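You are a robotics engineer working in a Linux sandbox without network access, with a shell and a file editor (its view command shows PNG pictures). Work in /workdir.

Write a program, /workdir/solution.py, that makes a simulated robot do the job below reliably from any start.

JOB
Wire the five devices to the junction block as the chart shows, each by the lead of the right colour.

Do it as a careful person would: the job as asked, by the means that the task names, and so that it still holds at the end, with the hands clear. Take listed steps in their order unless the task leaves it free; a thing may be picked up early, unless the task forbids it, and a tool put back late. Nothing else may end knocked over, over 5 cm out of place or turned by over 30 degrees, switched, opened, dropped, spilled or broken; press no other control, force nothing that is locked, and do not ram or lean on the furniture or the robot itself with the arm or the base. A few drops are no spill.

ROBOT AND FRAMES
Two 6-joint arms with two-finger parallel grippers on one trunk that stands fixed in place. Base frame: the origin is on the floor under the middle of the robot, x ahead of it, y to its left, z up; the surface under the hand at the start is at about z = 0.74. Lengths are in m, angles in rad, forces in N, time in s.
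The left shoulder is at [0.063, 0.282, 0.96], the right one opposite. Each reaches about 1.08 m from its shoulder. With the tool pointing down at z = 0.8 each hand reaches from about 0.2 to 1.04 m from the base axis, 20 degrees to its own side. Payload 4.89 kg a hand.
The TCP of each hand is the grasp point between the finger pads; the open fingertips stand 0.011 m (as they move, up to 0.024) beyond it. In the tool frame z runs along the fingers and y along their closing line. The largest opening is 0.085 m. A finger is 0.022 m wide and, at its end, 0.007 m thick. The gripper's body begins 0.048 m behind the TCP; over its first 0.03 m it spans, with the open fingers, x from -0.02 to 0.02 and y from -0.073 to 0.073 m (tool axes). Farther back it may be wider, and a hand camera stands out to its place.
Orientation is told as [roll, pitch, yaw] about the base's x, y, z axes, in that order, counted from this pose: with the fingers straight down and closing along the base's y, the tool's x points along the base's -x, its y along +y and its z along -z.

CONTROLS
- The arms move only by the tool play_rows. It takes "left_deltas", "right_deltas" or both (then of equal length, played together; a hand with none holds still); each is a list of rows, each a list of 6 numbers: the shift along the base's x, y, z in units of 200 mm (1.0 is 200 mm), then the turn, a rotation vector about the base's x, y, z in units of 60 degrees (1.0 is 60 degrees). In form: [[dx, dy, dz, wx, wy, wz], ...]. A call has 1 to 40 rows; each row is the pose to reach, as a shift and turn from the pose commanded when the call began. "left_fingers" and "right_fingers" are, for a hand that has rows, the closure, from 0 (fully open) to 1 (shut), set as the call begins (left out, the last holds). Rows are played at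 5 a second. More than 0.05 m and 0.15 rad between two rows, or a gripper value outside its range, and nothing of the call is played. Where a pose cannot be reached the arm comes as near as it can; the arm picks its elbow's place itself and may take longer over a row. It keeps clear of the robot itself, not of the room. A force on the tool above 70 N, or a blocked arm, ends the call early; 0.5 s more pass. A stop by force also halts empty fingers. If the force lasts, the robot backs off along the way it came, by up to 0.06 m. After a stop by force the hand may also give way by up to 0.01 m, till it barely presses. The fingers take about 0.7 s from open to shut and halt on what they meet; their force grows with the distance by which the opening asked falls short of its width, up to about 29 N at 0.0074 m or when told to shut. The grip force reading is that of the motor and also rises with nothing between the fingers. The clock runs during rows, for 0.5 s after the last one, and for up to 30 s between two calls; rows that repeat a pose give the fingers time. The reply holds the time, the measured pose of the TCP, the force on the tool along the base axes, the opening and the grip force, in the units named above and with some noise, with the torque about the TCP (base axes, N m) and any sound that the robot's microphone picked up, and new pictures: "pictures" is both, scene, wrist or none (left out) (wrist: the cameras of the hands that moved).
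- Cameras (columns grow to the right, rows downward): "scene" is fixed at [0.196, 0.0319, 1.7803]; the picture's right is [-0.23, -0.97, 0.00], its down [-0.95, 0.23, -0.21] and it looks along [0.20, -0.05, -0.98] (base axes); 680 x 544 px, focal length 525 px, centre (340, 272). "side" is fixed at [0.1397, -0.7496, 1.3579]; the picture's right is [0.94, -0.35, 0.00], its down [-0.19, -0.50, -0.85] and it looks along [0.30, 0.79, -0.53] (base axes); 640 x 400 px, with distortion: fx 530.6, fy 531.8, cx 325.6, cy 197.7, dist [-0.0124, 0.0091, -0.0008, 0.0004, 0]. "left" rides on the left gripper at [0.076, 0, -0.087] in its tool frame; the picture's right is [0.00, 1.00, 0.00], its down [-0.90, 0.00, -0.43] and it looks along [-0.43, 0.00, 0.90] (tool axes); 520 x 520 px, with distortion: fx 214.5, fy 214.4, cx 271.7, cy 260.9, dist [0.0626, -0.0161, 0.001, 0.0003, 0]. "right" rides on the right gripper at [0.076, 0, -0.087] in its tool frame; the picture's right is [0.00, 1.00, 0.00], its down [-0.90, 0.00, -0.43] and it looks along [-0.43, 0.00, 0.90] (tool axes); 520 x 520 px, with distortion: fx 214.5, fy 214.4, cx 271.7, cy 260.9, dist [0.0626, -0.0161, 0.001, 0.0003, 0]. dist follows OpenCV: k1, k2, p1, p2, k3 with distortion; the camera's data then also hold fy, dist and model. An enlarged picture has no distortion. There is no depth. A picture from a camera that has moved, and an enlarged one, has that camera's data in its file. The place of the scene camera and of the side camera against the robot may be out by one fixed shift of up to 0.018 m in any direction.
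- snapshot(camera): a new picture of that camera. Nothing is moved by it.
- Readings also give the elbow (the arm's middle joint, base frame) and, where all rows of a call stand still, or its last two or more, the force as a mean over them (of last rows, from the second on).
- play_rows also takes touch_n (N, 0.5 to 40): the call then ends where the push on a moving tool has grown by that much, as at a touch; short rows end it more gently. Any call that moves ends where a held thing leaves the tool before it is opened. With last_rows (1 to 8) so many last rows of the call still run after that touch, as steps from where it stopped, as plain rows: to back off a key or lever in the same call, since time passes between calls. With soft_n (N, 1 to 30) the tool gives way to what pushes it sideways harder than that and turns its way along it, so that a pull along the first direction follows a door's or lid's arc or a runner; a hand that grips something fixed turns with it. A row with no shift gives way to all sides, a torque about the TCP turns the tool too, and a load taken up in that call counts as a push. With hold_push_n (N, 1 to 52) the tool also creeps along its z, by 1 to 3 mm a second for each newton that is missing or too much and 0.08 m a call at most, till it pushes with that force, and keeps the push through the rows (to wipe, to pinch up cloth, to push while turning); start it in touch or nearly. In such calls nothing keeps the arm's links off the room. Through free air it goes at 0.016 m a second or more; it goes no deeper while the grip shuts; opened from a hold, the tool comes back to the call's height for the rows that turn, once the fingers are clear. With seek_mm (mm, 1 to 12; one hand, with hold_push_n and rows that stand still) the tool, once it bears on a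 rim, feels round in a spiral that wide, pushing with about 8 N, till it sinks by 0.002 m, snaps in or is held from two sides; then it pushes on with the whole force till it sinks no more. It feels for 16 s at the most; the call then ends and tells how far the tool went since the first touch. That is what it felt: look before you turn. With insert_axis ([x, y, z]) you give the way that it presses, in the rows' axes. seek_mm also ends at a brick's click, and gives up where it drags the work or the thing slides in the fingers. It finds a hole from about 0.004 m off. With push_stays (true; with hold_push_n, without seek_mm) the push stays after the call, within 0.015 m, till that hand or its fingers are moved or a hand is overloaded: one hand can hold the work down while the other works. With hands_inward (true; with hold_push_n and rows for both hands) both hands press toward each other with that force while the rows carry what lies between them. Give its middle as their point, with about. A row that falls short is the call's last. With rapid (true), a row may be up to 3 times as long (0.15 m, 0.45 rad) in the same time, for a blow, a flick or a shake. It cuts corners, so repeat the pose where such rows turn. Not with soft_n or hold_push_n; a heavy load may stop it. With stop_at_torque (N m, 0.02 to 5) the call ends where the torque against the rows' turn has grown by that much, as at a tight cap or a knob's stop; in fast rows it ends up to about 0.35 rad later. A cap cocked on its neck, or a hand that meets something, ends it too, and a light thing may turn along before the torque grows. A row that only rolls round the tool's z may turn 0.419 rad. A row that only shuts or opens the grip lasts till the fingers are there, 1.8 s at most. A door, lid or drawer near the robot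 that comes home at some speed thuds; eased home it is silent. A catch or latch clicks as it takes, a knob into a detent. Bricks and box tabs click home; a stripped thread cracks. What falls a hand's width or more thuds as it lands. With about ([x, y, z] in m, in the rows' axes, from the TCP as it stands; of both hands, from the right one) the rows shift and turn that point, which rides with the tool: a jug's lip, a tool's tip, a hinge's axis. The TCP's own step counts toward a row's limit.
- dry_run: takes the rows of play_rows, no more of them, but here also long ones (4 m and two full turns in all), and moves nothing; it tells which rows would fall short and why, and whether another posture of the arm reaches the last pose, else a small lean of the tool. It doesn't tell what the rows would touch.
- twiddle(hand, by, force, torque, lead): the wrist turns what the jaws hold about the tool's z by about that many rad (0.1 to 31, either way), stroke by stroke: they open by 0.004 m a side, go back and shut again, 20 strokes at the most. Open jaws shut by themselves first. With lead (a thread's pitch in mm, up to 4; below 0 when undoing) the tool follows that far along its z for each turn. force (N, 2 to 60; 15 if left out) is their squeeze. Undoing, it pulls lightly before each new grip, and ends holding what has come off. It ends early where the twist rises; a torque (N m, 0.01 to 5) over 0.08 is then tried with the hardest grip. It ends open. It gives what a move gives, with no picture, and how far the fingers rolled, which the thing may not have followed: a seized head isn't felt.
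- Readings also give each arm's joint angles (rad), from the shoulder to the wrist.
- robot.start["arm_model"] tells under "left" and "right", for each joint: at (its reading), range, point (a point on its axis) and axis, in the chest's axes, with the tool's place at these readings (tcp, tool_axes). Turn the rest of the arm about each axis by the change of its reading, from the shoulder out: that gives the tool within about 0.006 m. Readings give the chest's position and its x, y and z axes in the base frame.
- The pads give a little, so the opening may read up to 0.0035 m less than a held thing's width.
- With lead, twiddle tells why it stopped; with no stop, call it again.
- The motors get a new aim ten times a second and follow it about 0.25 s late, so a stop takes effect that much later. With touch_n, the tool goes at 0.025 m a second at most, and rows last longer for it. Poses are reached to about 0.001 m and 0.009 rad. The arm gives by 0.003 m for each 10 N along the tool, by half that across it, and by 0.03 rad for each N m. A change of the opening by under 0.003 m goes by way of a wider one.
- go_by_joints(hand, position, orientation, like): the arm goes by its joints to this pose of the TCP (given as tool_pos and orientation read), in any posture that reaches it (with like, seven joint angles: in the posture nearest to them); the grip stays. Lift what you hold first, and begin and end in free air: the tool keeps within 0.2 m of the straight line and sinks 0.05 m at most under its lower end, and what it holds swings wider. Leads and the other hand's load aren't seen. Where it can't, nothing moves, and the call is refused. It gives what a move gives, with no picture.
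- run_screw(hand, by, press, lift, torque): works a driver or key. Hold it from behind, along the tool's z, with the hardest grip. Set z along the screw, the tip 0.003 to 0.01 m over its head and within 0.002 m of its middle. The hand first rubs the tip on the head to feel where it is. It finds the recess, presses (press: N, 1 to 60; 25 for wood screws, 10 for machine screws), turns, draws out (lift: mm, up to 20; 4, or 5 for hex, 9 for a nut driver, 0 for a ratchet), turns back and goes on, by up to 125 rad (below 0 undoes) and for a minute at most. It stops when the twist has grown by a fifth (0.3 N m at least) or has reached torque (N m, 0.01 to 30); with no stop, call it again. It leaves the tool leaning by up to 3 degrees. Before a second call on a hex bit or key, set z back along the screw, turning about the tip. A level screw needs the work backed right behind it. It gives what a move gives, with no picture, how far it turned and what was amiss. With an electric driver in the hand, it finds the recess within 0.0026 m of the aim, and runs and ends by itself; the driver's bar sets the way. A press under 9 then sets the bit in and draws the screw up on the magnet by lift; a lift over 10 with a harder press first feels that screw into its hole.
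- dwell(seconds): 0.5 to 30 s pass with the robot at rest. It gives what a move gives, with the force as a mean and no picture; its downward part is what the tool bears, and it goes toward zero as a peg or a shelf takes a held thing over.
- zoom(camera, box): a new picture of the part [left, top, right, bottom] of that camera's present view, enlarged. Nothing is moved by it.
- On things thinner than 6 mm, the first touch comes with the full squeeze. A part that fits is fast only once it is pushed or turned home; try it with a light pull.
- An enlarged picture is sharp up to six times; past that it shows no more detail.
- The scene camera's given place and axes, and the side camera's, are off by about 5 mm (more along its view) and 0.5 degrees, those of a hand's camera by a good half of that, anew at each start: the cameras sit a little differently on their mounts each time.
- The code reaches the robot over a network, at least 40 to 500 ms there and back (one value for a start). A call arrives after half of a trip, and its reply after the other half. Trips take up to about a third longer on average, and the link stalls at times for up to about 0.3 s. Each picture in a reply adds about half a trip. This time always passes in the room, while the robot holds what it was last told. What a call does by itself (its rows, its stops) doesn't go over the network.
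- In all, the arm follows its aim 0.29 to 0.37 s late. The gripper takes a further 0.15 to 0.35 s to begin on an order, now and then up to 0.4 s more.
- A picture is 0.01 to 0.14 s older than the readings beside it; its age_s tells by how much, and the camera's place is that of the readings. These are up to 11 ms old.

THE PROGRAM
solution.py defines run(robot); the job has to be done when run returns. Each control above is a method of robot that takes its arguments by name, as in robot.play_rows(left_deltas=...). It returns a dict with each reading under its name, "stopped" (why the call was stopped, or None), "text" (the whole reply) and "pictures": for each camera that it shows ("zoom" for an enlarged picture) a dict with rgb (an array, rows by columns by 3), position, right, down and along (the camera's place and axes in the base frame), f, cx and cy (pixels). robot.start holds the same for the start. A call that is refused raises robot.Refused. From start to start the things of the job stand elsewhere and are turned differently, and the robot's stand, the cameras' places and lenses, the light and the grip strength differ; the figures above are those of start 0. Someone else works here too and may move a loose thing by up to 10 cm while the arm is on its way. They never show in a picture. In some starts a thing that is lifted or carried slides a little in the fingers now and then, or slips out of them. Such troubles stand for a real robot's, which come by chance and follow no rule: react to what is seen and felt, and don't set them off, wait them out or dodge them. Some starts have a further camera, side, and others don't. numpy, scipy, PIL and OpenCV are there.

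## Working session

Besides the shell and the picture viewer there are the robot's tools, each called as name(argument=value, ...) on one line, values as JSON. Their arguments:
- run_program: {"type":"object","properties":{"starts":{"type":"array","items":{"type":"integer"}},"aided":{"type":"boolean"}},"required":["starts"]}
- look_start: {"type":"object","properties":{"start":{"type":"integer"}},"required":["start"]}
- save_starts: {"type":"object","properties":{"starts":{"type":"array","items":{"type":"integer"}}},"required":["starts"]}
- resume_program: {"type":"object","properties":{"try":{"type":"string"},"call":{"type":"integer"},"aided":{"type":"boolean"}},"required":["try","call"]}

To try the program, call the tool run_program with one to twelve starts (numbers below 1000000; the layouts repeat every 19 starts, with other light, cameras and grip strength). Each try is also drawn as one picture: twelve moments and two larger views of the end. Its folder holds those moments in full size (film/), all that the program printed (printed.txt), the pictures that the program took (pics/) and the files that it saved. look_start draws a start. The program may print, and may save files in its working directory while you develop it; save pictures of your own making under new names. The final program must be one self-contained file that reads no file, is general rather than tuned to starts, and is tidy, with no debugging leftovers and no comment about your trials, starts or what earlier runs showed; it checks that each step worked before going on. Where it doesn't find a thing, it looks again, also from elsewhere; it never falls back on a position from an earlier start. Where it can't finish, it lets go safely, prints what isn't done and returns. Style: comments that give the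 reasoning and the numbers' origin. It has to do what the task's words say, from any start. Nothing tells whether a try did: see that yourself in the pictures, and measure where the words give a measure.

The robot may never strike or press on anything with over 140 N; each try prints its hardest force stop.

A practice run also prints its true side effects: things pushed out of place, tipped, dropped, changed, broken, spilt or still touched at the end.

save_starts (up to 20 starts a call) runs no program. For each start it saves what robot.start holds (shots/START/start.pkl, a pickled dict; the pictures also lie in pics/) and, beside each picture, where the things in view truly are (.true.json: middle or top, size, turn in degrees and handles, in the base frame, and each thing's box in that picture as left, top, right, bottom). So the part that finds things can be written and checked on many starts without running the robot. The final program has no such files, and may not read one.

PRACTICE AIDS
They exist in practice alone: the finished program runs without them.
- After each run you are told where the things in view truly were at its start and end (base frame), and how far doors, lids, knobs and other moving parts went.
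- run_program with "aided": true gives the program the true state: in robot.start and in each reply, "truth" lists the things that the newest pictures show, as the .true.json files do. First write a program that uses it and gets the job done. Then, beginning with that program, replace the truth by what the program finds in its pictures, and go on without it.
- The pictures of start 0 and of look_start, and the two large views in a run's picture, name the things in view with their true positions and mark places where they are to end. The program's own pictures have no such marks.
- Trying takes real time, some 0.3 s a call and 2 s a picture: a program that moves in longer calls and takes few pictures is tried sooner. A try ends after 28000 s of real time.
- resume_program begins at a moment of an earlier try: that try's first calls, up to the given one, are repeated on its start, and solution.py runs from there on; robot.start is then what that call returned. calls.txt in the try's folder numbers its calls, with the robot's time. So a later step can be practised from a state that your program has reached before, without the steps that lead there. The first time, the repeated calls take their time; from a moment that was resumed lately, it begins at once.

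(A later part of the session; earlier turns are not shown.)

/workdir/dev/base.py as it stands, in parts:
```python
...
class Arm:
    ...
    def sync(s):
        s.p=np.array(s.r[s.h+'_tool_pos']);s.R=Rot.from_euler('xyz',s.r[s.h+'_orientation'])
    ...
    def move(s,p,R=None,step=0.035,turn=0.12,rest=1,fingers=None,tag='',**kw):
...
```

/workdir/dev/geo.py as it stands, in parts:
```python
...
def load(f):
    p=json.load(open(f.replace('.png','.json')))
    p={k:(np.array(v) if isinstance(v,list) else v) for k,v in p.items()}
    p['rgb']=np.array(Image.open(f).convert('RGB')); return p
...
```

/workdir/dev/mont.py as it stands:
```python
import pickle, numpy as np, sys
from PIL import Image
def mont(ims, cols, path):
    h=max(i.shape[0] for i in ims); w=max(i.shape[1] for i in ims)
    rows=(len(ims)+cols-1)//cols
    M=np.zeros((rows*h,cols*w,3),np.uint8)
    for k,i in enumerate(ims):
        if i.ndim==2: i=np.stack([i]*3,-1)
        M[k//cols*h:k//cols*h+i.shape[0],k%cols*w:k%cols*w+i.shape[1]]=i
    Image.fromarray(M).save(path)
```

View /workdir/v/a.png

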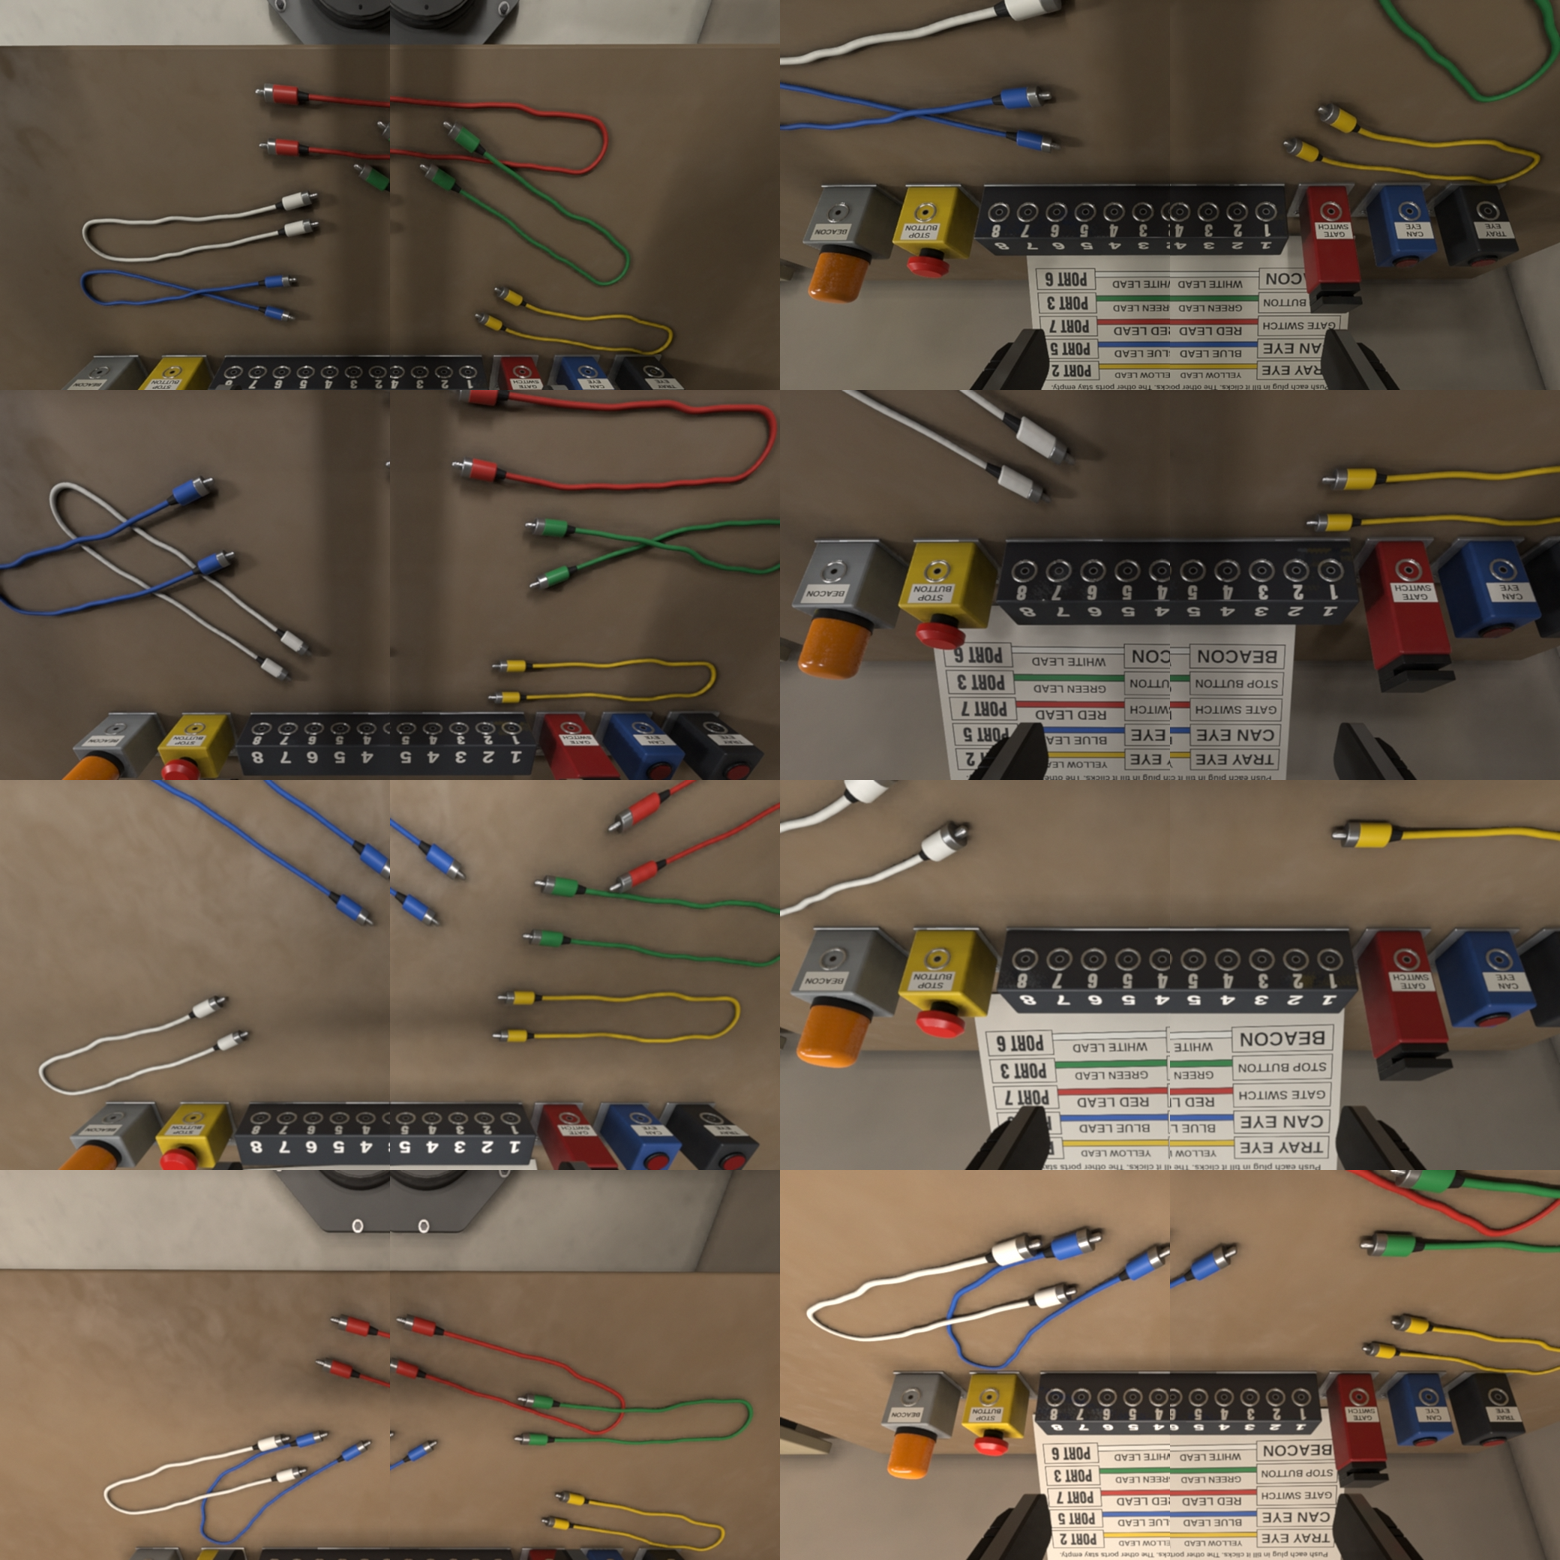

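```bash
cd /workdir/dev; mkdir -p src; cat > src/10_head.py <<'E'
"""Wire five devices to a junction block, each by the lead that the chart names."""
import cv2
import numpy as np
from scipy import ndimage
from scipy.optimize import least_squares, minimize
from scipy.spatial.transform import Rotation

UP = np.array([0.0, 0.0, 1.0])
TABLE_Z = 0.74          # the task's figure; refined from the sockets' height

# A plug along its axis, from the middle of its coloured barrel (measured in enlarged pictures).
BOOT_END, BARREL_END, COLLAR_END, PIN_END = -0.021, 0.011, 0.019, 0.029
BARREL_R, BOOT_R, CABLE_R = 0.007, 0.00275, 0.00225

# The sockets, measured the same way: a hole in a flat silver ring on an upright face.
SOCKET_HEIGHT = 0.0385
HOLE_R, RING_INNER_R, RING_OUTER_R = 0.003, 0.0098, 0.0126
PORTS, PORT_PITCH = 8, 0.033


def unit(v):
    return np.asarray(v, float) / np.linalg.norm(v)


def heading(yaw):
    return np.array([np.cos(yaw), np.sin(yaw), 0.0])


def wrap(angle):
    return (angle + np.pi) % (2 * np.pi) - np.pi


def grid(origin, across, down, width, height, res):
    """Points of a plane, one for each pixel of a picture of it."""
    u, v = np.meshgrid(np.arange(width) * res, np.arange(height) * res)
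    return origin + u[..., None] * np.asarray(across) + v[..., None] * np.asarray(down)


def peaks(response, spacing, least):
    """Rows and columns of the local maxima above a level, the highest first."""
    top = (response == ndimage.maximum_filter(response, spacing)) & (response > least)
    found = np.argwhere(top)
    return found[np.argsort(-response[top])]


# ------------------------------------------------------------------ pictures

class Picture:
    """An enlarged picture (so without distortion) and its camera.

    mount is the error of the camera's mounting in its own axes: shift, then turn.
    """

    def __init__(self, data, mount=np.zeros(6)):
        self.data = data
        self.rgb = np.asarray(data["rgb"], np.float32)
        self.f = data["f"]
        self.centre = np.array([data["cx"], data["cy"]])
        self.place(mount)

    def place(self, mount):
        axes = np.array([self.data[key] for key in ("right", "down", "along")], float).T
        self.position = np.asarray(self.data["position"]) + axes @ mount[:3]
        self.axes = axes @ Rotation.from_rotvec(mount[3:]).as_matrix()

    def project(self, points):
        seen = (np.asarray(points) - self.position) @ self.axes
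        depth = np.maximum(seen[..., 2:], 1e-3)
        return self.f * seen[..., :2] / depth + self.centre

    def holds(self, points, margin=0):
        pixels = self.project(points)
        size = np.array(self.rgb.shape[1::-1]) - 1
        return ((pixels >= margin) & (pixels <= size - margin)).all(-1)

    def sample(self, points, image=None):
        """The picture's values at an array (rows, columns, 3) of points."""
        pixels = self.project(points).astype(np.float32)
        return cv2.remap(self.rgb if image is None else image, pixels[..., 0], pixels[..., 1],
                         cv2.INTER_LINEAR, borderMode=cv2.BORDER_REPLICATE)

    def onto_level(self, points, z):
        """Where these points appear on the level z."""
        rays = np.asarray(points) - self.position
        return self.position + rays * (z - self.position[2]) / rays[..., 2:]


def gradient(image, sigma):
    smooth = cv2.GaussianBlur(image, (0, 0), sigma)
    return cv2.Sobel(smooth, -1, 1, 0, scale=1 / 8), cv2.Sobel(smooth, -1, 0, 1, scale=1 / 8)

E
cat > src/20_row.py <<'E'

# ------------------------------------------------------------------ the row of sockets

def ring_kernels(res):
    """Weights on the circles of a socket's edges, with the doubled angle of their normals."""
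    n = int(np.ceil(0.015 / res))
    v, u = np.mgrid[-n:n + 1, -n:n + 1] * res
    radius, angle = np.hypot(u, v), np.arctan2(v, u)
    blur = max(0.0004, 0.7 * res)
    weight = sum(np.exp(-0.5 * ((radius - r) / blur) ** 2) * share
                 for r, share in ((HOLE_R, 2.0), (RING_INNER_R, 1.0), (RING_OUTER_R, 1.0)))
    weight /= weight.sum()
    return [(weight * f(2 * angle)).astype(np.float32) for f in (np.cos, np.sin)]


def ring_response(face, res):
    """How well the edges round each pixel of a face's picture run along a socket's circles.

    Only an edge's direction counts, not which side is brighter: the silver ring is lighter than
    the block but darker than the yellow housing. The result is about 1 for a perfect ring.
    """
    gx, gy = gradient(np.log(face + 12), max(0.7, 0.0003 / res))
    along, across = (gx * gx - gy * gy).sum(-1), (2 * gx * gy).sum(-1)
    strength = np.hypot(along, across) + (40 * res) ** 2      # grain stays under 4 % a mm
    cos_kernel, sin_kernel = ring_kernels(res)
    return (cv2.filter2D(along / strength, -1, cos_kernel)
            + cv2.filter2D(across / strength, -1, sin_kernel))


def face_picture(picture, centre, left, half_width, half_height, res):
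    """The upright plane through centre, seen from the front; and the point of each pixel."""
    n, m = int(half_width / res), int(half_height / res)
    points = grid(centre + res * (n * left + m * UP), -left, -UP, 2 * n + 1, 2 * m + 1, res)
    return picture.sample(points), points


def measure_ring(picture, guess, left, reach):
    """The middle of the socket within reach of guess, on guess's plane; None if there is none."""
    res = 0.0002
    face, points = face_picture(picture, guess, left, 0.015 + reach, 0.015 + reach, res)
    if not picture.holds(guess + 0.014 * np.array([left, -left, UP, -UP])).all():
        return None
    edge = int(0.015 / res)
    response = ring_response(face, res)[edge:-edge, edge:-edge]
    v, u = np.unravel_index(response.argmax(), response.shape)
    if response[v, u] < 0.35 or min(u, v) == 0 or max(u, v) == len(response) - 1:
        return None
    top = np.clip(response - 0.85 * response[v, u], 0, None)
    return np.tensordot(top / top.sum(), points[edge:-edge, edge:-edge], 2)


def find_ports(pictures):
    """The block's eight ports, from left to right, in pictures taken from one place; or None.

    Upright planes are swept over the table at the sockets' height. Eight rings at even steps are
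    the block, and their known pitch then gives their distance from the camera.
    """
    res, left = 0.001, np.array([0.0, 1.0, 0.0])
    depths = np.arange(0.42, 0.85, 0.0015)
    response = np.zeros((len(depths), 1001), np.float32)
    places = np.zeros(response.shape + (3,))
    for row, x in enumerate(depths):
        for picture in pictures:
            centre = np.array([x, 0.0, TABLE_Z + SOCKET_HEIGHT])
            face, points = face_picture(picture, centre, left, 0.5005, 0.0165, res)
            places[row] = points[16]
            rings = ring_response(face, res)[16] * picture.holds(points[16], 12)
            response[row] = np.maximum(response[row], rings)
    found = peaks(response, 9, 0.2)[:40]
    spots, scores = places[tuple(found.T)], response[tuple(found.T)]
    best, ports = 0.0, None
    for first in spots:
        for last in spots:
            pitch = np.linalg.norm(last - first) / (PORTS - 1)
            if first[1] < last[1] or abs(pitch / PORT_PITCH - 1) > 0.15:
                continue
            row = np.linspace(first, last, PORTS)
            off = np.linalg.norm(row[:, None] - spots, axis=2)
            score = scores[off.argmin(1)].sum()
            if (off.min(1) < 0.004).all() and score > best:
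                eye = pictures[0].position
                best, ports = score, eye + (row - eye) * PORT_PITCH / pitch
    return ports


def find_device_sockets(pictures, ports):
    """The five best rings in line with the ports and beside the block, from left to right."""
    res, left = 0.0005, unit(ports[0] - ports[-1])
    best = 0
    for picture in pictures:
        face, points = face_picture(picture, ports.mean(0), left, 0.55, 0.022, res)
        middle = len(face) // 2
        points = points[middle]
        rings = ring_response(face, res)[middle - 8:middle + 9].max(0)
        best = np.maximum(best, rings * picture.holds(points, 12))
    best[np.abs((points - ports.mean(0)) @ left) < (PORTS + 1) / 2 * PORT_PITCH] = 0
    found = peaks(best, int(0.08 / res), 0.25)[:5, 0]
    return points[np.sort(found)], best[np.sort(found)]

E
cat > build.sh <<'E'
#!/bin/bash
# build.sh [debug]: joins the parts into solution.py
cd /workdir/dev; cat src/*.py > sol.py
if [ "$1" = debug ]; then cat sol.py debug.py > ../solution.py; elif [ "$1" = final ]; then cp sol.py ../solution.py; fi
E
chmod +x build.sh; ./build.sh; cat > t_row.py <<'E'
from geo import *
import sol,time
np.set_printoptions(precision=4,suppress=True,linewidth=200)
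for s in range(19,29):
    fs=sorted(glob.glob(f'../runs/008_start{s}/pics/*zoom.png'))
    ps=[sol.Picture(load(f)) for f in fs[2:]]
    t=time.time();P=sol.find_ports(ps);t=time.time()-t
    if P is None: print(s,None);continue
    D,sc=sol.find_device_sockets(ps,P)
    l=sol.unit(P[0]-P[-1])
    print(s,round(t,1),P.mean(0),round(np.degrees(np.arctan2(-l[0],l[1])),1),(D-P.mean(0))@l,sc.round(2))
E
python3 t_row.py
```

```text
19 11.7 [ 0.6125 -0.0612  0.7809] -0.0 [ 0.369   0.2795  0.19   -0.1995 -0.2995] [0.92 0.91 0.93 0.8  0.62]
20 9.2 [ 0.5556 -0.0068  0.7825] -0.0 [ 0.2805  0.19   -0.1995 -0.2985] [0.92 0.91 0.83 0.63]
21 9.3 [ 0.5629 -0.0141  0.7777] 0.4 [ 0.278  0.189 -0.2   -0.302] [0.92 0.92 0.91 0.68]
22 9.5 [ 0.5573 -0.0084  0.7817] 0.4 [ 0.2795  0.19   -0.1995 -0.3   ] [0.94 0.96 0.94 0.81]
23 9.3 [ 0.5543 -0.0064  0.7801] -0.0 [ 0.279   0.1895 -0.2005 -0.301 ] [0.94 0.94 0.91 0.75]
24 10.0 [ 0.5629 -0.01    0.7793] -0.7 [ 0.2815  0.1905 -0.1985 -0.297 ] [0.96 0.95 0.92 0.68]
25 10.6 [ 0.6598 -0.0127  0.7825] -0.0 [ 0.3695  0.2795  0.19   -0.2005 -0.3015] [0.93 0.95 0.93 0.9  0.71]
26 9.7 [ 0.657  -0.008   0.7793] -0.0 [ 0.3695  0.28    0.19   -0.2005 -0.3015] [0.9  0.93 0.91 0.89 0.66]
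27 9.1 [ 0.5632 -0.0116  0.7769] -0.0 [ 0.28    0.19   -0.2005 -0.3005] [0.93 0.89 0.85 0.68]
28 10.1 [ 0.6064 -0.1145  0.7833] -0.4 [ 0.3695  0.2795  0.1895 -0.2   ] [0.86 0.91 0.91 0.89]
```

```bash
cd /workdir/dev; cat > t_col.py <<'E'
from geo import *
import sol,re,ast
np.set_printoptions(precision=2,suppress=True,linewidth=200)
def truth(s):
    T={}
    for f in glob.glob(f'../shots/{s%19}/pics/*.true.json'):
        for t in json.load(open(f))['things']:
            if 'plug' in t['name']: T[tuple(t['centre'])]=t['name'].split()[0]
    return T
if __name__=='__main__':
  out={}
  for s in range(19,29):
    fs=sorted(glob.glob(f'../runs/008_start{s}/pics/*zoom.png'))
    for p in [sol.Picture(load(f)) for f in fs[:2]]:
        for c,n in truth(s).items():
            c=np.array(c)
            if not p.holds(c,25): continue
            X=sol.grid(c-[0.03,0.03,0],[1,0,0],[0,1,0],61,61,0.001)
            I=np.log(p.sample(X)+8); bg=np.median(I.reshape(-1,3),0)
            D=cv2.blur(I-bg,(7,7))[22:39,22:39].reshape(-1,3)
            sc={'red':D[:,0]-D[:,1],'green':D[:,1]-D[:,0],'blue':D[:,2]-D[:,0],'yellow':D[:,1]-D[:,2],'white':D.sum(1)}[n]
            out.setdefault(n,[]).append(D[sc.argmax()]); out.setdefault('bg',[]).append(bg)
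  for n,v in out.items():
    v=np.array(v); F=np.c_[v[:,1],v[:,0]-v[:,1],v[:,2]-v[:,1]]
    print(n,len(v),'G,R-G,B-G mean',F.mean(0),'min',F.min(0),'max',F.max(0))
E
python3 t_col.py
```

```text
blue 22 G,R-G,B-G mean [-0.17 -0.53  0.67] min [-0.37 -0.63  0.31] max [ 0.04 -0.17  0.76]
bg 107 G,R-G,B-G mean [ 4.45  0.15 -0.23] min [ 3.83  0.03 -0.38] max [ 4.82  0.27 -0.11]
red 20 G,R-G,B-G mean [-0.61  0.9   0.04] min [-0.79  0.83  0.02] max [-0.41  0.95  0.08]
white 20 G,R-G,B-G mean [ 0.81 -0.13  0.15] min [ 0.7  -0.17  0.14] max [ 1.04 -0.12  0.16]
yellow 25 G,R-G,B-G mean [ 0.42  0.04 -1.2 ] min [ 0.25  0.01 -1.41] max [ 0.62  0.06 -1.01]
green 20 G,R-G,B-G mean [ 0.18 -0.84 -0.29] min [ 0.05 -0.93 -0.33] max [ 0.42 -0.76 -0.23]
```

```bash
cd /workdir; cat dev/base.py > solution.py; cat >> solution.py <<'E'
def run(robot):
    L=Arm(robot,'left');ex=np.array([1.,0,0])
    for rows in ([[0,0,0.5,0,0,0]],[[0,0,0.5,0,0,0],[2,-3,0.5,0,0,0]],[[-1.8,0,0,0,0,0]]):
        r=robot.dry_run(left_deltas=rows); print({k:v for k,v in r.items() if k!='truth'})
    p0=L.p+[0.009,0.0012,0.0008]
    L.move(p0+[0,0.002,0.002],step=0.004,rest=2)
    L.move(L.p,rest=8,hold_push_n=8,insert_axis=[1,0,0],tag='push only')
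    L.sync();L.move(p0+[0,0.002,0.002],step=0.004,rest=2)
    L.move(L.p,rest=8,hold_push_n=16,seek_mm=5,insert_axis=[1,0,0],tag='seek')
    print([k for k in L.r if not k.startswith(('left','right'))])
    L.sync();L.move(L.p,rest=2,tag='still')
    print([t['centre'] for t in robot.zoom(camera='left',box=[220,235,325,340])['truth'] if 'yellow plug' in t['name']])
    for k in range(12):
        r=L.move(L.p-0.001*ex,rest=1)
E
```

```text
(no output)
```

resume_program(try="005_start0", call=13, aided=true)

```text
start 0: the program ran to its end; ended at 52 s after 21 calls; force stops 0; side effects: ey yellow lead a is still touched; picture: runs/009_start0/film.png
truly, at the start (base frame, m): yellow lead middle [0.569, 0.233, 0.743]; yellow plug middle [0.511, 0.107, 0.747], turned 101.0 degrees; yellow plug middle [0.549, 0.085, 0.747], turned 1.0 degrees; blue lead middle [0.504, -0.249, 0.745]; blue plug middle [0.489, -0.105, 0.747], turned -8.0 degrees; blue plug middle [0.536, -0.112, 0.747], turned -126.0 degrees; red lead middle [0.332, 0.068, 0.743]; red plug middle [0.297, -0.074, 0.747], turned 99.0 degrees; red plug middle [0.341, -0.078, 0.747], turned 136.0 degrees; green lead middle [0.425, 0.148, 0.743]; green plug middle [0.332, 0.036, 0.747], turned -66.0 degrees; green plug middle [0.369, 0.014, 0.747], turned 23.0 degrees; white lead middle [0.431, -0.213, 0.743]; white plug middle [0.392, -0.071, 0.747], turned 172.0 degrees; white plug middle [0.422, -0.072, 0.747], turned 76.0 degrees; wiring chart middle [0.838, 0.008, 0.873], turned -90.0 degrees
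truly, at the end (base frame, m): yellow lead middle [0.52, 0.139, 0.752]; yellow plug middle [0.583, 0.022, 0.78], turned -75.0 degrees; yellow plug middle [0.602, 0.053, 0.747], turned 46.0 degrees; blue lead middle [0.504, -0.249, 0.745]; blue plug middle [0.489, -0.105, 0.747], turned -8.0 degrees; blue plug middle [0.536, -0.112, 0.747], turned -126.0 degrees; red lead middle [0.331, 0.068, 0.743]; red plug middle [0.297, -0.074, 0.747], turned 100.0 degrees; red plug middle [0.341, -0.078, 0.747], turned 138.0 degrees; green lead middle [0.438, 0.13, 0.743]; green plug middle [0.331, 0.037, 0.747], turned -165.0 degrees; green plug middle [0.365, -0.002, 0.747], turned 94.0 degrees; white lead middle [0.431, -0.213, 0.743]; white plug middle [0.392, -0.071, 0.747], turned 172.0 degrees; white plug middle [0.422, -0.072, 0.747], turned 76.0 degrees; wiring chart middle [0.838, 0.008, 0.873], turned -90.0 degrees
 [0.5779, 0.0239, 0.8003] [-0.009, -0.412, -0.007] F [-6.5, -4.4, 0.3] T [-0.11, 0.13, -0.18] w 0.0138 28.9 None []
 32.6 left [0.5746, 0.0238, 0.8001] [-0.01, -0.421, -0.007] F [0.6, -5.8, 1.5] T [-0.13, -0.07, -0.22] w 0.0138 28.2 None []
seek 36.4 left [0.5855, 0.0208, 0.8011] [0.042, -0.34, 0.023] F [-0.1, 0.3, -0.5] T [0.0, 0.04, -0.06] w 0.0138 28.6 stopped in row 9 (left hand): it sank and bears again, or is held from two sides; the commanded pose is now the measured one ['the left tool went since the first touch: [0.0091, -0.0031, 0.001]', 'heard: snap', 'stopped in row 9 (left hand): it sank and bears again, or is held from two sides; the commanded pose is now the measured one']
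['stopped', 'text', 'clock', 'the left tool went since the first touch', 'chest position', 'chest axes', 'heard', 'stopped in row 9 (left hand)', 'truth', 'pictures']
still 38.6 left [0.5855, 0.0207, 0.8011] [0.044, -0.342, 0.025] F [0.3, 2.9, 0.7] T [0.02, -0.01, 0.02] w 0.0138 28.7 None []
[[0.595, 0.022, 0.78], [0.602, 0.053, 0.747]]
 39.9 left [0.5855, 0.0207, 0.801] [0.044, -0.344, 0.025] F [3.1, 2.8, -0.9] T [0.02, -0.03, 0.01] w 0.0138 28.6 None []
 41.0 left [0.5854, 0.0207, 0.801] [0.042, -0.345, 0.024] F [5.5, 1.1, -0.7] T [0.03, -0.1, 0.0] w 0.0138 29.3 None []
 42.1 left [0.5854, 0.0207, 0.801] [0.042, -0.345, 0.024] F [6.5, 1.3, -0.8] T [-0.01, -0.12, -0.01] w 0.0138 28.8 None []
 43.2 left [0.5852, 0.0205, 0.8009] [0.042, -0.349, 0.026] F [9.2, 2.4, -1.7] T [0.03, -0.17, 0.01] w 0.0138 28.6 None []
 44.4 left [0.5838, 0.0205, 0.8008] [0.042, -0.349, 0.026] F [9.3, 1.7, -0.9] T [0.03, -0.14, 0.02] w 0.0138 28.9 None []
 45.5 left [0.5825, 0.0204, 0.8009] [0.042, -0.349, 0.026] F [8.5, 2.6, -1.6] T [0.03, -0.14, 0.05] w 0.0138 28.6 None []
 46.6 left [0.5795, 0.0204, 0.8012] [0.044, -0.344, 0.026] F [4.1, 2.4, -0.5] T [0.02, -0.07, 0.08] w 0.0138 28.8 None []
 47.7 left [0.5772, 0.0204, 0.8012] [0.044, -0.342, 0.026] F [0.0, 2.5, 0.7] T [0.04, -0.02, 0.09] w 0.0138 28.7 None ['heard: pop']
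 48.8 left [0.5766, 0.0208, 0.8013] [0.042, -0.34, 0.023] F [0.1, 0.5, 0.4] T [-0.04, -0.02, 0.02] w 0.0138 28.7 None []
 50.1 left [0.5755, 0.02, 0.8011] [0.042, -0.34, 0.023] F [0.8, 0.9, -0.3] T [0.02, 0.03, 0.01] w 0.0138 28.2 None []
 51.2 left [0.5746, 0.0204, 0.8011] [0.042, -0.34, 0.023] F [-0.5, 0.1, -0.1] T [-0.02, 0.0, -0.01] w 0.0138 29.0 None []
 52.4 left [0.5736, 0.0208, 0.8011] [0.042, -0.34, 0.023] F [0.5, -0.3, 0.2] T [0.02, 0.02, 0.0] w 0.0138 28.8 None []
```

```bash
cd /workdir; cut -c1-700 runs/009_start0/printed.txt | head -11
```

```text
{'stopped': None, 'text': 'every row is in reach', 'every row is in reach': '', 'pictures': {}}
{'stopped': None, 'text': 'left hand would fall short: row 2 (row 2: joint 3 at its end (1 is at the shoulder); short by 0.372 m and 0.0 rad; no clear posture reaches the last pose from here)', 'left hand would fall short': 'row 2 (row 2: joint 3 at its end (1 is at the shoulder); short by 0.372 m and 0.0 rad; no clear posture reaches the last pose from here)', 'pictures': {}}
{'stopped': None, 'text': 'every row is in reach', 'every row is in reach': '', 'pictures': {}}
 28.6 left [0.571, 0.0252, 0.8001] [-0.003, -0.419, -0.002] F [-0.6, -0.1, 0.1] T [-0.01, -0.01, 0.0] w 0.0138 28.8 None []
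push only 31.1 left [0.5779, 0.0239, 0.8003] [-0.009, -0.412, -0.007] F [-6.5, -4.4, 0.3] T [-0.11, 0.13, -0.18] w 0.0138 28.9 None []
 32.6 left [0.5746, 0.0238, 0.8001] [-0.01, -0.421, -0.007] F [0.6, -5.8, 1.5] T [-0.13, -0.07, -0.22] w 0.0138 28.2 None []
seek 36.4 left [0.5855, 0.0208, 0.8011] [0.042, -0.34, 0.023] F [-0.1, 0.3, -0.5] T [0.0, 0.04, -0.06] w 0.0138 28.6 stopped in row 9 (left hand): it sank and bears again, or is held from two sides; the commanded pose is now the measured one ['the left tool went since the first touch: [0.0091, -0.0031, 0.001]', 'heard: snap', 'stopped in row 9 (left hand): it sank and bears again, or is held from two sides; the commanded pose is now the measured one']
['stopped', 'text', 'clock', 'the left tool went since the first touch', 'chest position', 'chest axes', 'heard', 'stopped in row 9 (left hand)', 'truth', 'pictures']
still 38.6 left [0.5855, 0.0207, 0.8011] [0.044, -0.342, 0.025] F [0.3, 2.9, 0.7] T [0.02, -0.01, 0.02] w 0.0138 28.7 None []
[[0.595, 0.022, 0.78], [0.602, 0.053, 0.747]]
 39.9 left [0.5855, 0.0207, 0.801] [0.044, -0.344, 0.025] F [3.1, 2.8, -0.9] T [0.02, -0.03, 0.01] w 0.0138 28.6 None []
```

```bash
cd /workdir/dev
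sed -i 's/^SOCKET_HEIGHT = 0.0385/SOCKET_HEIGHT = 0.04/' src/10_head.py
python3 - <<'E'
s=open('src/20_row.py').read()
s=s.replace("depths = np.arange(0.42, 0.85, 0.0015)","depths = np.arange(0.42, 0.85, 0.003)")
s=s.replace("found = peaks(response, 9, 0.2)[:40]","found = peaks(response, (5, 9), 0.2)[:40]")
s=s.replace("    return points[np.sort(found)], best[np.sort(found)]\n","    return points[np.sort(found)]\n")
s+='''
def fit_sockets(sightings, guesses):
    """The sockets' places and each hand camera's mounting error, fitted to all sightings.

    A sighting is (hand, picture, socket's number, pixel). Seen from several sides, a socket fixes
    both its own place and the camera's, which is off by some 3 mm and 0.3 degrees.
    """
    spread = np.tile([0.003] * 3 + [0.005] * 3, 2)

    def split(values):
        return dict(zip(HANDS, values[:12].reshape(2, 6))), values[12:].reshape(-1, 3)

    def misses(values):
        mounts, sockets = split(values)
        for hand, picture in {(hand, picture) for hand, picture, _, _ in sightings}:
            picture.place(mounts[hand])
        return np.array([(picture.project(sockets[k]) - pixel) / picture.f
                         * np.linalg.norm(sockets[k] - picture.position)
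                         for _, picture, k, pixel in sightings])

    def residuals(values):
        sockets = split(values)[1]
        off = sockets - sockets.mean(0)
        along = unit((off[0] - off[-1]) * [1, 1, 0])
        off_line = off - np.outer(off @ along, along)
        return np.concatenate([misses(values).ravel() / 0.00015, values[:12] / spread,
                               off_line.ravel() / 0.0003, (sockets - guesses).ravel() / 0.05])

    fit = least_squares(residuals, np.concatenate([np.zeros(12), np.ravel(guesses)]),
                        loss="soft_l1", x_scale=0.001)
    return *split(fit.x), np.median(np.linalg.norm(misses(fit.x), axis=1))


class Row:
    """The sockets from left to right, and the room that the block and the devices take."""

    def __init__(self, sockets, first_port):
        self.sockets = sockets
        self.ports = list(range(first_port, first_port + PORTS))
        self.devices = [k for k in range(len(sockets)) if k not in self.ports]
        self.centre = sockets[self.ports].mean(0)
        self.left = unit((sockets[0] - sockets[-1]) * [1, 1, 0])
        self.inward = np.cross(self.left, UP)
        self.yaw = np.arctan2(self.inward[1], self.inward[0])
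        self.table = self.centre[2] - SOCKET_HEIGHT
        self.filled = {}                                # socket's number: colour of its plug

    def local(self, points):
        """Depth behind the sockets' face, distance to the left of the block's middle, height."""
        axes = np.array([self.inward, self.left, UP]).T
        return (np.asarray(points) - self.centre + SOCKET_HEIGHT * UP) @ axes

    def point(self, depth, left, height):
        return self.centre + depth * self.inward + left * self.left + (height - SOCKET_HEIGHT) * UP

    def seat(self, k):
        """Where the middle of a plug's barrel is when it is home in socket k."""
        return self.sockets[k] - COLLAR_END * self.inward

    def clearance(self, points, but=None):
        """The least distance of the points from the row, the chart and the plugs that are in.

        Sizes are from pictures; every device counts as wide and as tall as the beacon.
        """
        along = self.local(self.sockets)[:, 1]
        boxes = [((0, -0.137, 0), (0.08, 0.137, 0.073)),
                 ((0.08, -0.6, 0), (0.5, 0.6, 0.165)), ((0.14, -0.6, 0), (0.5, 0.6, 0.27))]
        boxes += [((0, along[k] - 0.034, 0), (0.08, along[k] + 0.034, 0.165)) for k in self.devices]
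        boxes += [((-0.055, along[k] - 0.007, 0.03), (0, along[k] + 0.007, 0.047))
                  for k in self.filled if k != but]
        low, high = np.array(boxes, float).transpose(1, 0, 2)
        points = self.local(points).reshape(-1, 1, 3)
        points = points[points[:, 0, 0] > -0.1]
        outside = np.maximum(np.maximum(low - points, points - high), 0)
        return np.linalg.norm(outside, axis=2).min(initial=0.045)

'''
open('src/20_row.py','w').write(s)
s=open('src/10_head.py').read()
s=s.replace('UP = np.array','HANDS = ("left", "right")\nUP = np.array')
open('src/10_head.py','w').write(s)
E
cat > src/30_table.py <<'E'

# ------------------------------------------------------------------ the leads on the table

# Each lead's tint against the table: log of red/green and of blue/green, less the table's own.
# Taking the table off removes the light's strength and the camera's colour cast.
TINTS = {"yellow": (0.04, -1.2), "blue": (-0.55, 0.7), "red": (0.9, 0.04),
         "green": (-0.84, -0.29), "white": (-0.13, 0.15)}


def ramp(values, low, high):
    return np.clip((values - low) / (high - low), 0, 1)


def tint(logs):
    return logs[..., [0, 2]] - logs[..., 1:2]


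def colour_shares(logs):
    """For each lead, how far (0 to 1) each pixel has its colour; logs are taken against the table."""
    shares = {}
    for colour, own in TINTS.items():
        size = np.hypot(*own)
        along = tint(logs) @ unit(own)
        aside = np.abs(tint(logs) @ unit([own[1], -own[0]]))
        if colour == "white":       # 0.8 lighter than the table, but with hardly a tint
            share = (ramp(logs[..., 1], 0.2, 0.5) * ramp(along, 0.02, 0.1)
                     * ramp(np.hypot(along - size, aside), 0.3, 0.2))
        else:
            share = ramp(along / size, 0.3, 0.55) * ramp(aside / np.maximum(along, 0.1), 0.7, 0.4)
        shares[colour] = share.astype(np.float32)
    return shares


def disc(radius):
    size = 2 * int(round(radius)) + 1
    return cv2.getStructuringElement(cv2.MORPH_ELLIPSE, (size, size))


def patch(along, aside, radius):
    """Points (along, aside, up) on the upper side of a cylinder."""
    return np.array([(s, t, np.sqrt(max(radius ** 2 - t * t, 0))) for s in along for t in aside])


class Plug:
    def __init__(self, colour, centre, yaw, score=0.0):
        self.colour, self.centre, self.yaw, self.score = colour, centre, wrap(yaw), score
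        self.axis = heading(yaw)
        self.side = np.cross(UP, self.axis)

    def points(self, local):
        return self.centre + np.asarray(local) @ np.array([self.axis, self.side, UP])


class TableView:
    """A plan of a part of the table, from pictures taken at one place, and the plugs on it."""

    # What a plug looks like: (mask, points, weight). The boot and the cable tell rear from front.
    LOOK = (("own", patch(np.linspace(-0.009, 0.009, 7), np.linspace(-0.0055, 0.0055, 5), BARREL_R), 1.0),
            ("own", patch(np.linspace(-0.008, 0.008, 5), (-0.0095, 0.0095), 0), -0.3),
            ("own", patch((0.0135, 0.016), (-0.005, -0.003, 0.003, 0.005), BARREL_R), -0.2),
            ("dark", patch((-0.019, -0.017, -0.015), (-0.0015, 0, 0.0015), 0.0035), 0.4),
            ("own", patch((-0.029, -0.026, -0.0235), (0,), 0), 0.2))

    def __init__(self, pictures, row, low, high, res):
        self.pictures, self.row, self.res = pictures, row, res
        self.origin = np.array([low[0], low[1], row.table + 0.004])
        width, height = ((np.asarray(high) - low)[:2] / res).astype(int)
        points = grid(self.origin, (1, 0, 0), (0, 1, 0), width, height, res)
        self.rgb = np.zeros((height, width, 3), np.float32)
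        self.seen = np.zeros((height, width), bool)
        for picture in pictures:
            held = picture.holds(points, 1)
            self.rgb[held] = picture.sample(points)[held]
            self.seen |= held
        self.seen &= row.local(points)[..., 0] < 0
        logs = np.log(self.rgb + 8) - np.log(self.bare_table() + 8)
        logs[~self.seen] = 0
        self.shares = colour_shares(logs)
        self.dark = (ramp(-logs.max(-1), 0.2, 0.55) * ramp(tint(logs) @ unit(TINTS["white"]), -0.05, 0.05)
                     ).astype(np.float32)
        self.plugs = [plug for colour in TINTS for plug in self.find_plugs(colour)]

    def bare_table(self):
        """The table without the leads: a median over 5 cm, which follows the arms' shadows."""
        filled = self.rgb.astype(np.uint8)
        filled[~self.seen] = np.median(filled[self.seen], 0) if self.seen.any() else 0
        small = cv2.resize(filled, None, fx=self.res / 0.002, fy=self.res / 0.002,
                           interpolation=cv2.INTER_AREA)
        return cv2.resize(cv2.medianBlur(small, 25), filled.shape[1::-1]).astype(np.float32)

    def pixels(self, points):
        return (self.pictures[0].onto_level(points, self.origin[2]) - self.origin)[..., :2] / self.res

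    def at(self, mask, points):
        pixels = np.moveaxis(self.pixels(points), -1, 0)
        return ndimage.map_coordinates(mask, pixels[::-1], np.float32, order=1)

    def likeness(self, colour, centres, yaws):
        """How well a plug fits at each of these places; 1.6 at the most."""
        cos, sin = np.cos(yaws)[:, None], np.sin(yaws)[:, None]
        total = 0
        for mask, local, weight in self.LOOK:
            s, t, up = local.T
            points = centres[:, None] + np.stack([s * cos - t * sin, s * sin + t * cos, up + 0 * cos], -1)
            total += weight * self.at(self.dark if mask == "dark" else self.shares[colour], points).mean(1)
        return total

    def find_plugs(self, colour):
        """The plugs of this colour that lie on the table, two at the most."""
        kernel = disc(0.0055 / self.res).astype(np.float32)
        thick = cv2.filter2D(self.shares[colour], -1, kernel / kernel.sum())
        fits = []
        for v, u in peaks(cv2.GaussianBlur(thick, (0, 0), 0.001 / self.res), int(0.007 / self.res), 0.55)[:12]:
            spot = self.origin + self.res * np.array([u, v, 0])
            spot = self.pictures[0].onto_level(spot, self.row.table + 0.011) - 0.004 * UP
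            best = np.array([0.0, 0.0, 0.0])
            for reach, step, turn, turn_step in ((0.008, 0.002, np.pi, 0.17), (0.002, 0.0005, 0.2, 0.04)):
                shifts, turns = np.arange(-reach, 1.01 * reach, step), np.arange(-turn, turn, turn_step)
                tries = best + np.stack(np.meshgrid(shifts, shifts, turns), -1).reshape(-1, 3)
                scores = self.likeness(colour, spot + tries * [1, 1, 0], tries[:, 2])
                best = tries[scores > scores.max() - 0.01]
                best = best[np.abs(wrap(best[:, 2] - best[0, 2])) < 0.5].mean(0)
            fits.append(Plug(colour, spot + best * [1, 1, 0], best[2], scores.max()))
        plugs = []
        taken = [self.pictures[0].onto_level(self.row.seat(k), self.row.table + BARREL_R)
                 for k, own in self.row.filled.items() if own == colour]
        for plug in sorted(fits, key=lambda fit: -fit.score):
            if plug.score > 0.8 and all(np.linalg.norm(plug.centre - other) > 0.012 for other in taken):
                plugs.append(plug)
                taken.append(plug.centre)
        return plugs[:2 - list(self.row.filled.values()).count(colour)]

E
./build.sh; cat > t_tab.py <<'E'
from geo import *
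import sol,time,sys
from t_col import truth
np.set_printoptions(precision=4,suppress=True,linewidth=200)
OFF=np.array([0.3695,0.2795,0.1895]+list(0.033*(3.5-np.arange(8)))+[-0.2005,-0.3005])
def mkrow(x,y): return sol.Row(np.array([[x,y+o,0.78] for o in OFF]),3)
COL=dict(yellow=(255,255,0),blue=(0,80,255),red=(255,0,0),green=(0,255,0),white=(255,255,255))
def draw(V):
    m=np.zeros_like(V.rgb)+40*V.seen[...,None]
    for c,s in V.shares.items(): m+=s[...,None]*np.array(COL[c])*0.8
    m+=V.dark[...,None]*np.array([120,0,120])
    m=np.clip(m,0,255).astype(np.uint8)
    for p in V.plugs:
        q=V.pixels(p.points([[0,0,0],[0.035,0,0]])).round().astype(int)
        cv2.arrowedLine(m,tuple(q[0]),tuple(q[1]),(0,255,255),1)
    return m
if __name__=='__main__':
  R=[(0.6125,-0.0612),(0.5556,-0.0068),(0.5629,-0.0141),(0.5573,-0.0084),(0.5543,-0.0064),(0.5629,-0.01),(0.6598,-0.0127),(0.657,-0.008),(0.5632,-0.0116),(0.6064,-0.1145)]
  ims=[]
  for s,r in zip(range(19,29),R):
    fs=sorted(glob.glob(f'../runs/008_start{s}/pics/*zoom.png'))
    ps=[sol.Picture(load(f)) for f in fs[:2]]
    t=time.time();V=sol.TableView(ps,mkrow(*r),[r[0]-0.42,-0.5],[r[0]+0.01,0.5],0.001);t=time.time()-t
    T=truth(s);out=[]
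    for p in V.plugs:
        e=min(np.linalg.norm(p.centre+0.004*p.axis-c) for c,n in T.items() if n==p.colour)
        out.append(f'{p.colour[0]}{p.score:.2f}/{e*1000:.0f}')
    print(s,round(t,1),len(V.plugs),' '.join(out)); ims.append(draw(V))
  mont([ims[k] for k in (1,3,7,8)],4,'../v/a.png')
E
python3 t_tab.py
```

```text
19 3.4 10 y1.40/2 y1.38/3 b1.40/0 b1.31/1 r1.46/2 r1.45/2 g1.60/3 g1.57/3 w1.32/0 w1.30/1
20 2.1 10 y1.47/5 y1.46/4 b1.44/2 b1.40/1 r1.59/3 r1.24/5 g1.60/5 g1.46/5 w1.45/2 w1.45/3
21 1.5 9 y1.48/7 y1.42/7 b1.58/0 b1.57/2 r1.60/6 g1.60/6 g1.60/6 w1.51/3 w1.48/4
22 1.4 10 y1.58/2 y1.51/3 b1.60/3 b1.59/4 r1.60/2 r1.60/4 g1.59/2 g1.59/3 w1.56/2 w1.56/3
23 1.3 10 y1.54/5 y1.54/5 b1.60/5 b1.59/5 r1.60/5 r1.59/6 g1.60/5 g1.60/5 w1.52/4 w1.51/4
24 1.6 10 y1.54/1 y1.53/1 b1.59/3 b1.58/3 r1.59/5 r1.58/4 g1.58/2 g1.53/3 w1.54/2 w1.44/2
25 2.0 10 y1.46/4 y1.42/4 b1.59/3 b1.55/4 r1.60/4 r1.56/3 g1.57/4 g1.56/4 w1.41/3 w1.41/4
26 1.9 10 y1.26/5 y1.19/5 b1.58/4 b1.58/5 r1.60/4 r1.59/4 g1.60/5 g1.59/5 w1.56/5 w1.53/5
27 2.6 10 y1.54/2 y1.51/2 b1.47/0 b1.45/1 r1.60/2 r1.60/1 g1.58/3 g1.34/5 w1.23/3 w1.21/3
28 1.6 10 y1.51/7 y1.48/8 b1.45/11 b1.13/11 r1.60/5 r1.60/5 g1.60/6 g1.60/6 w1.48/7 w1.47/8
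```

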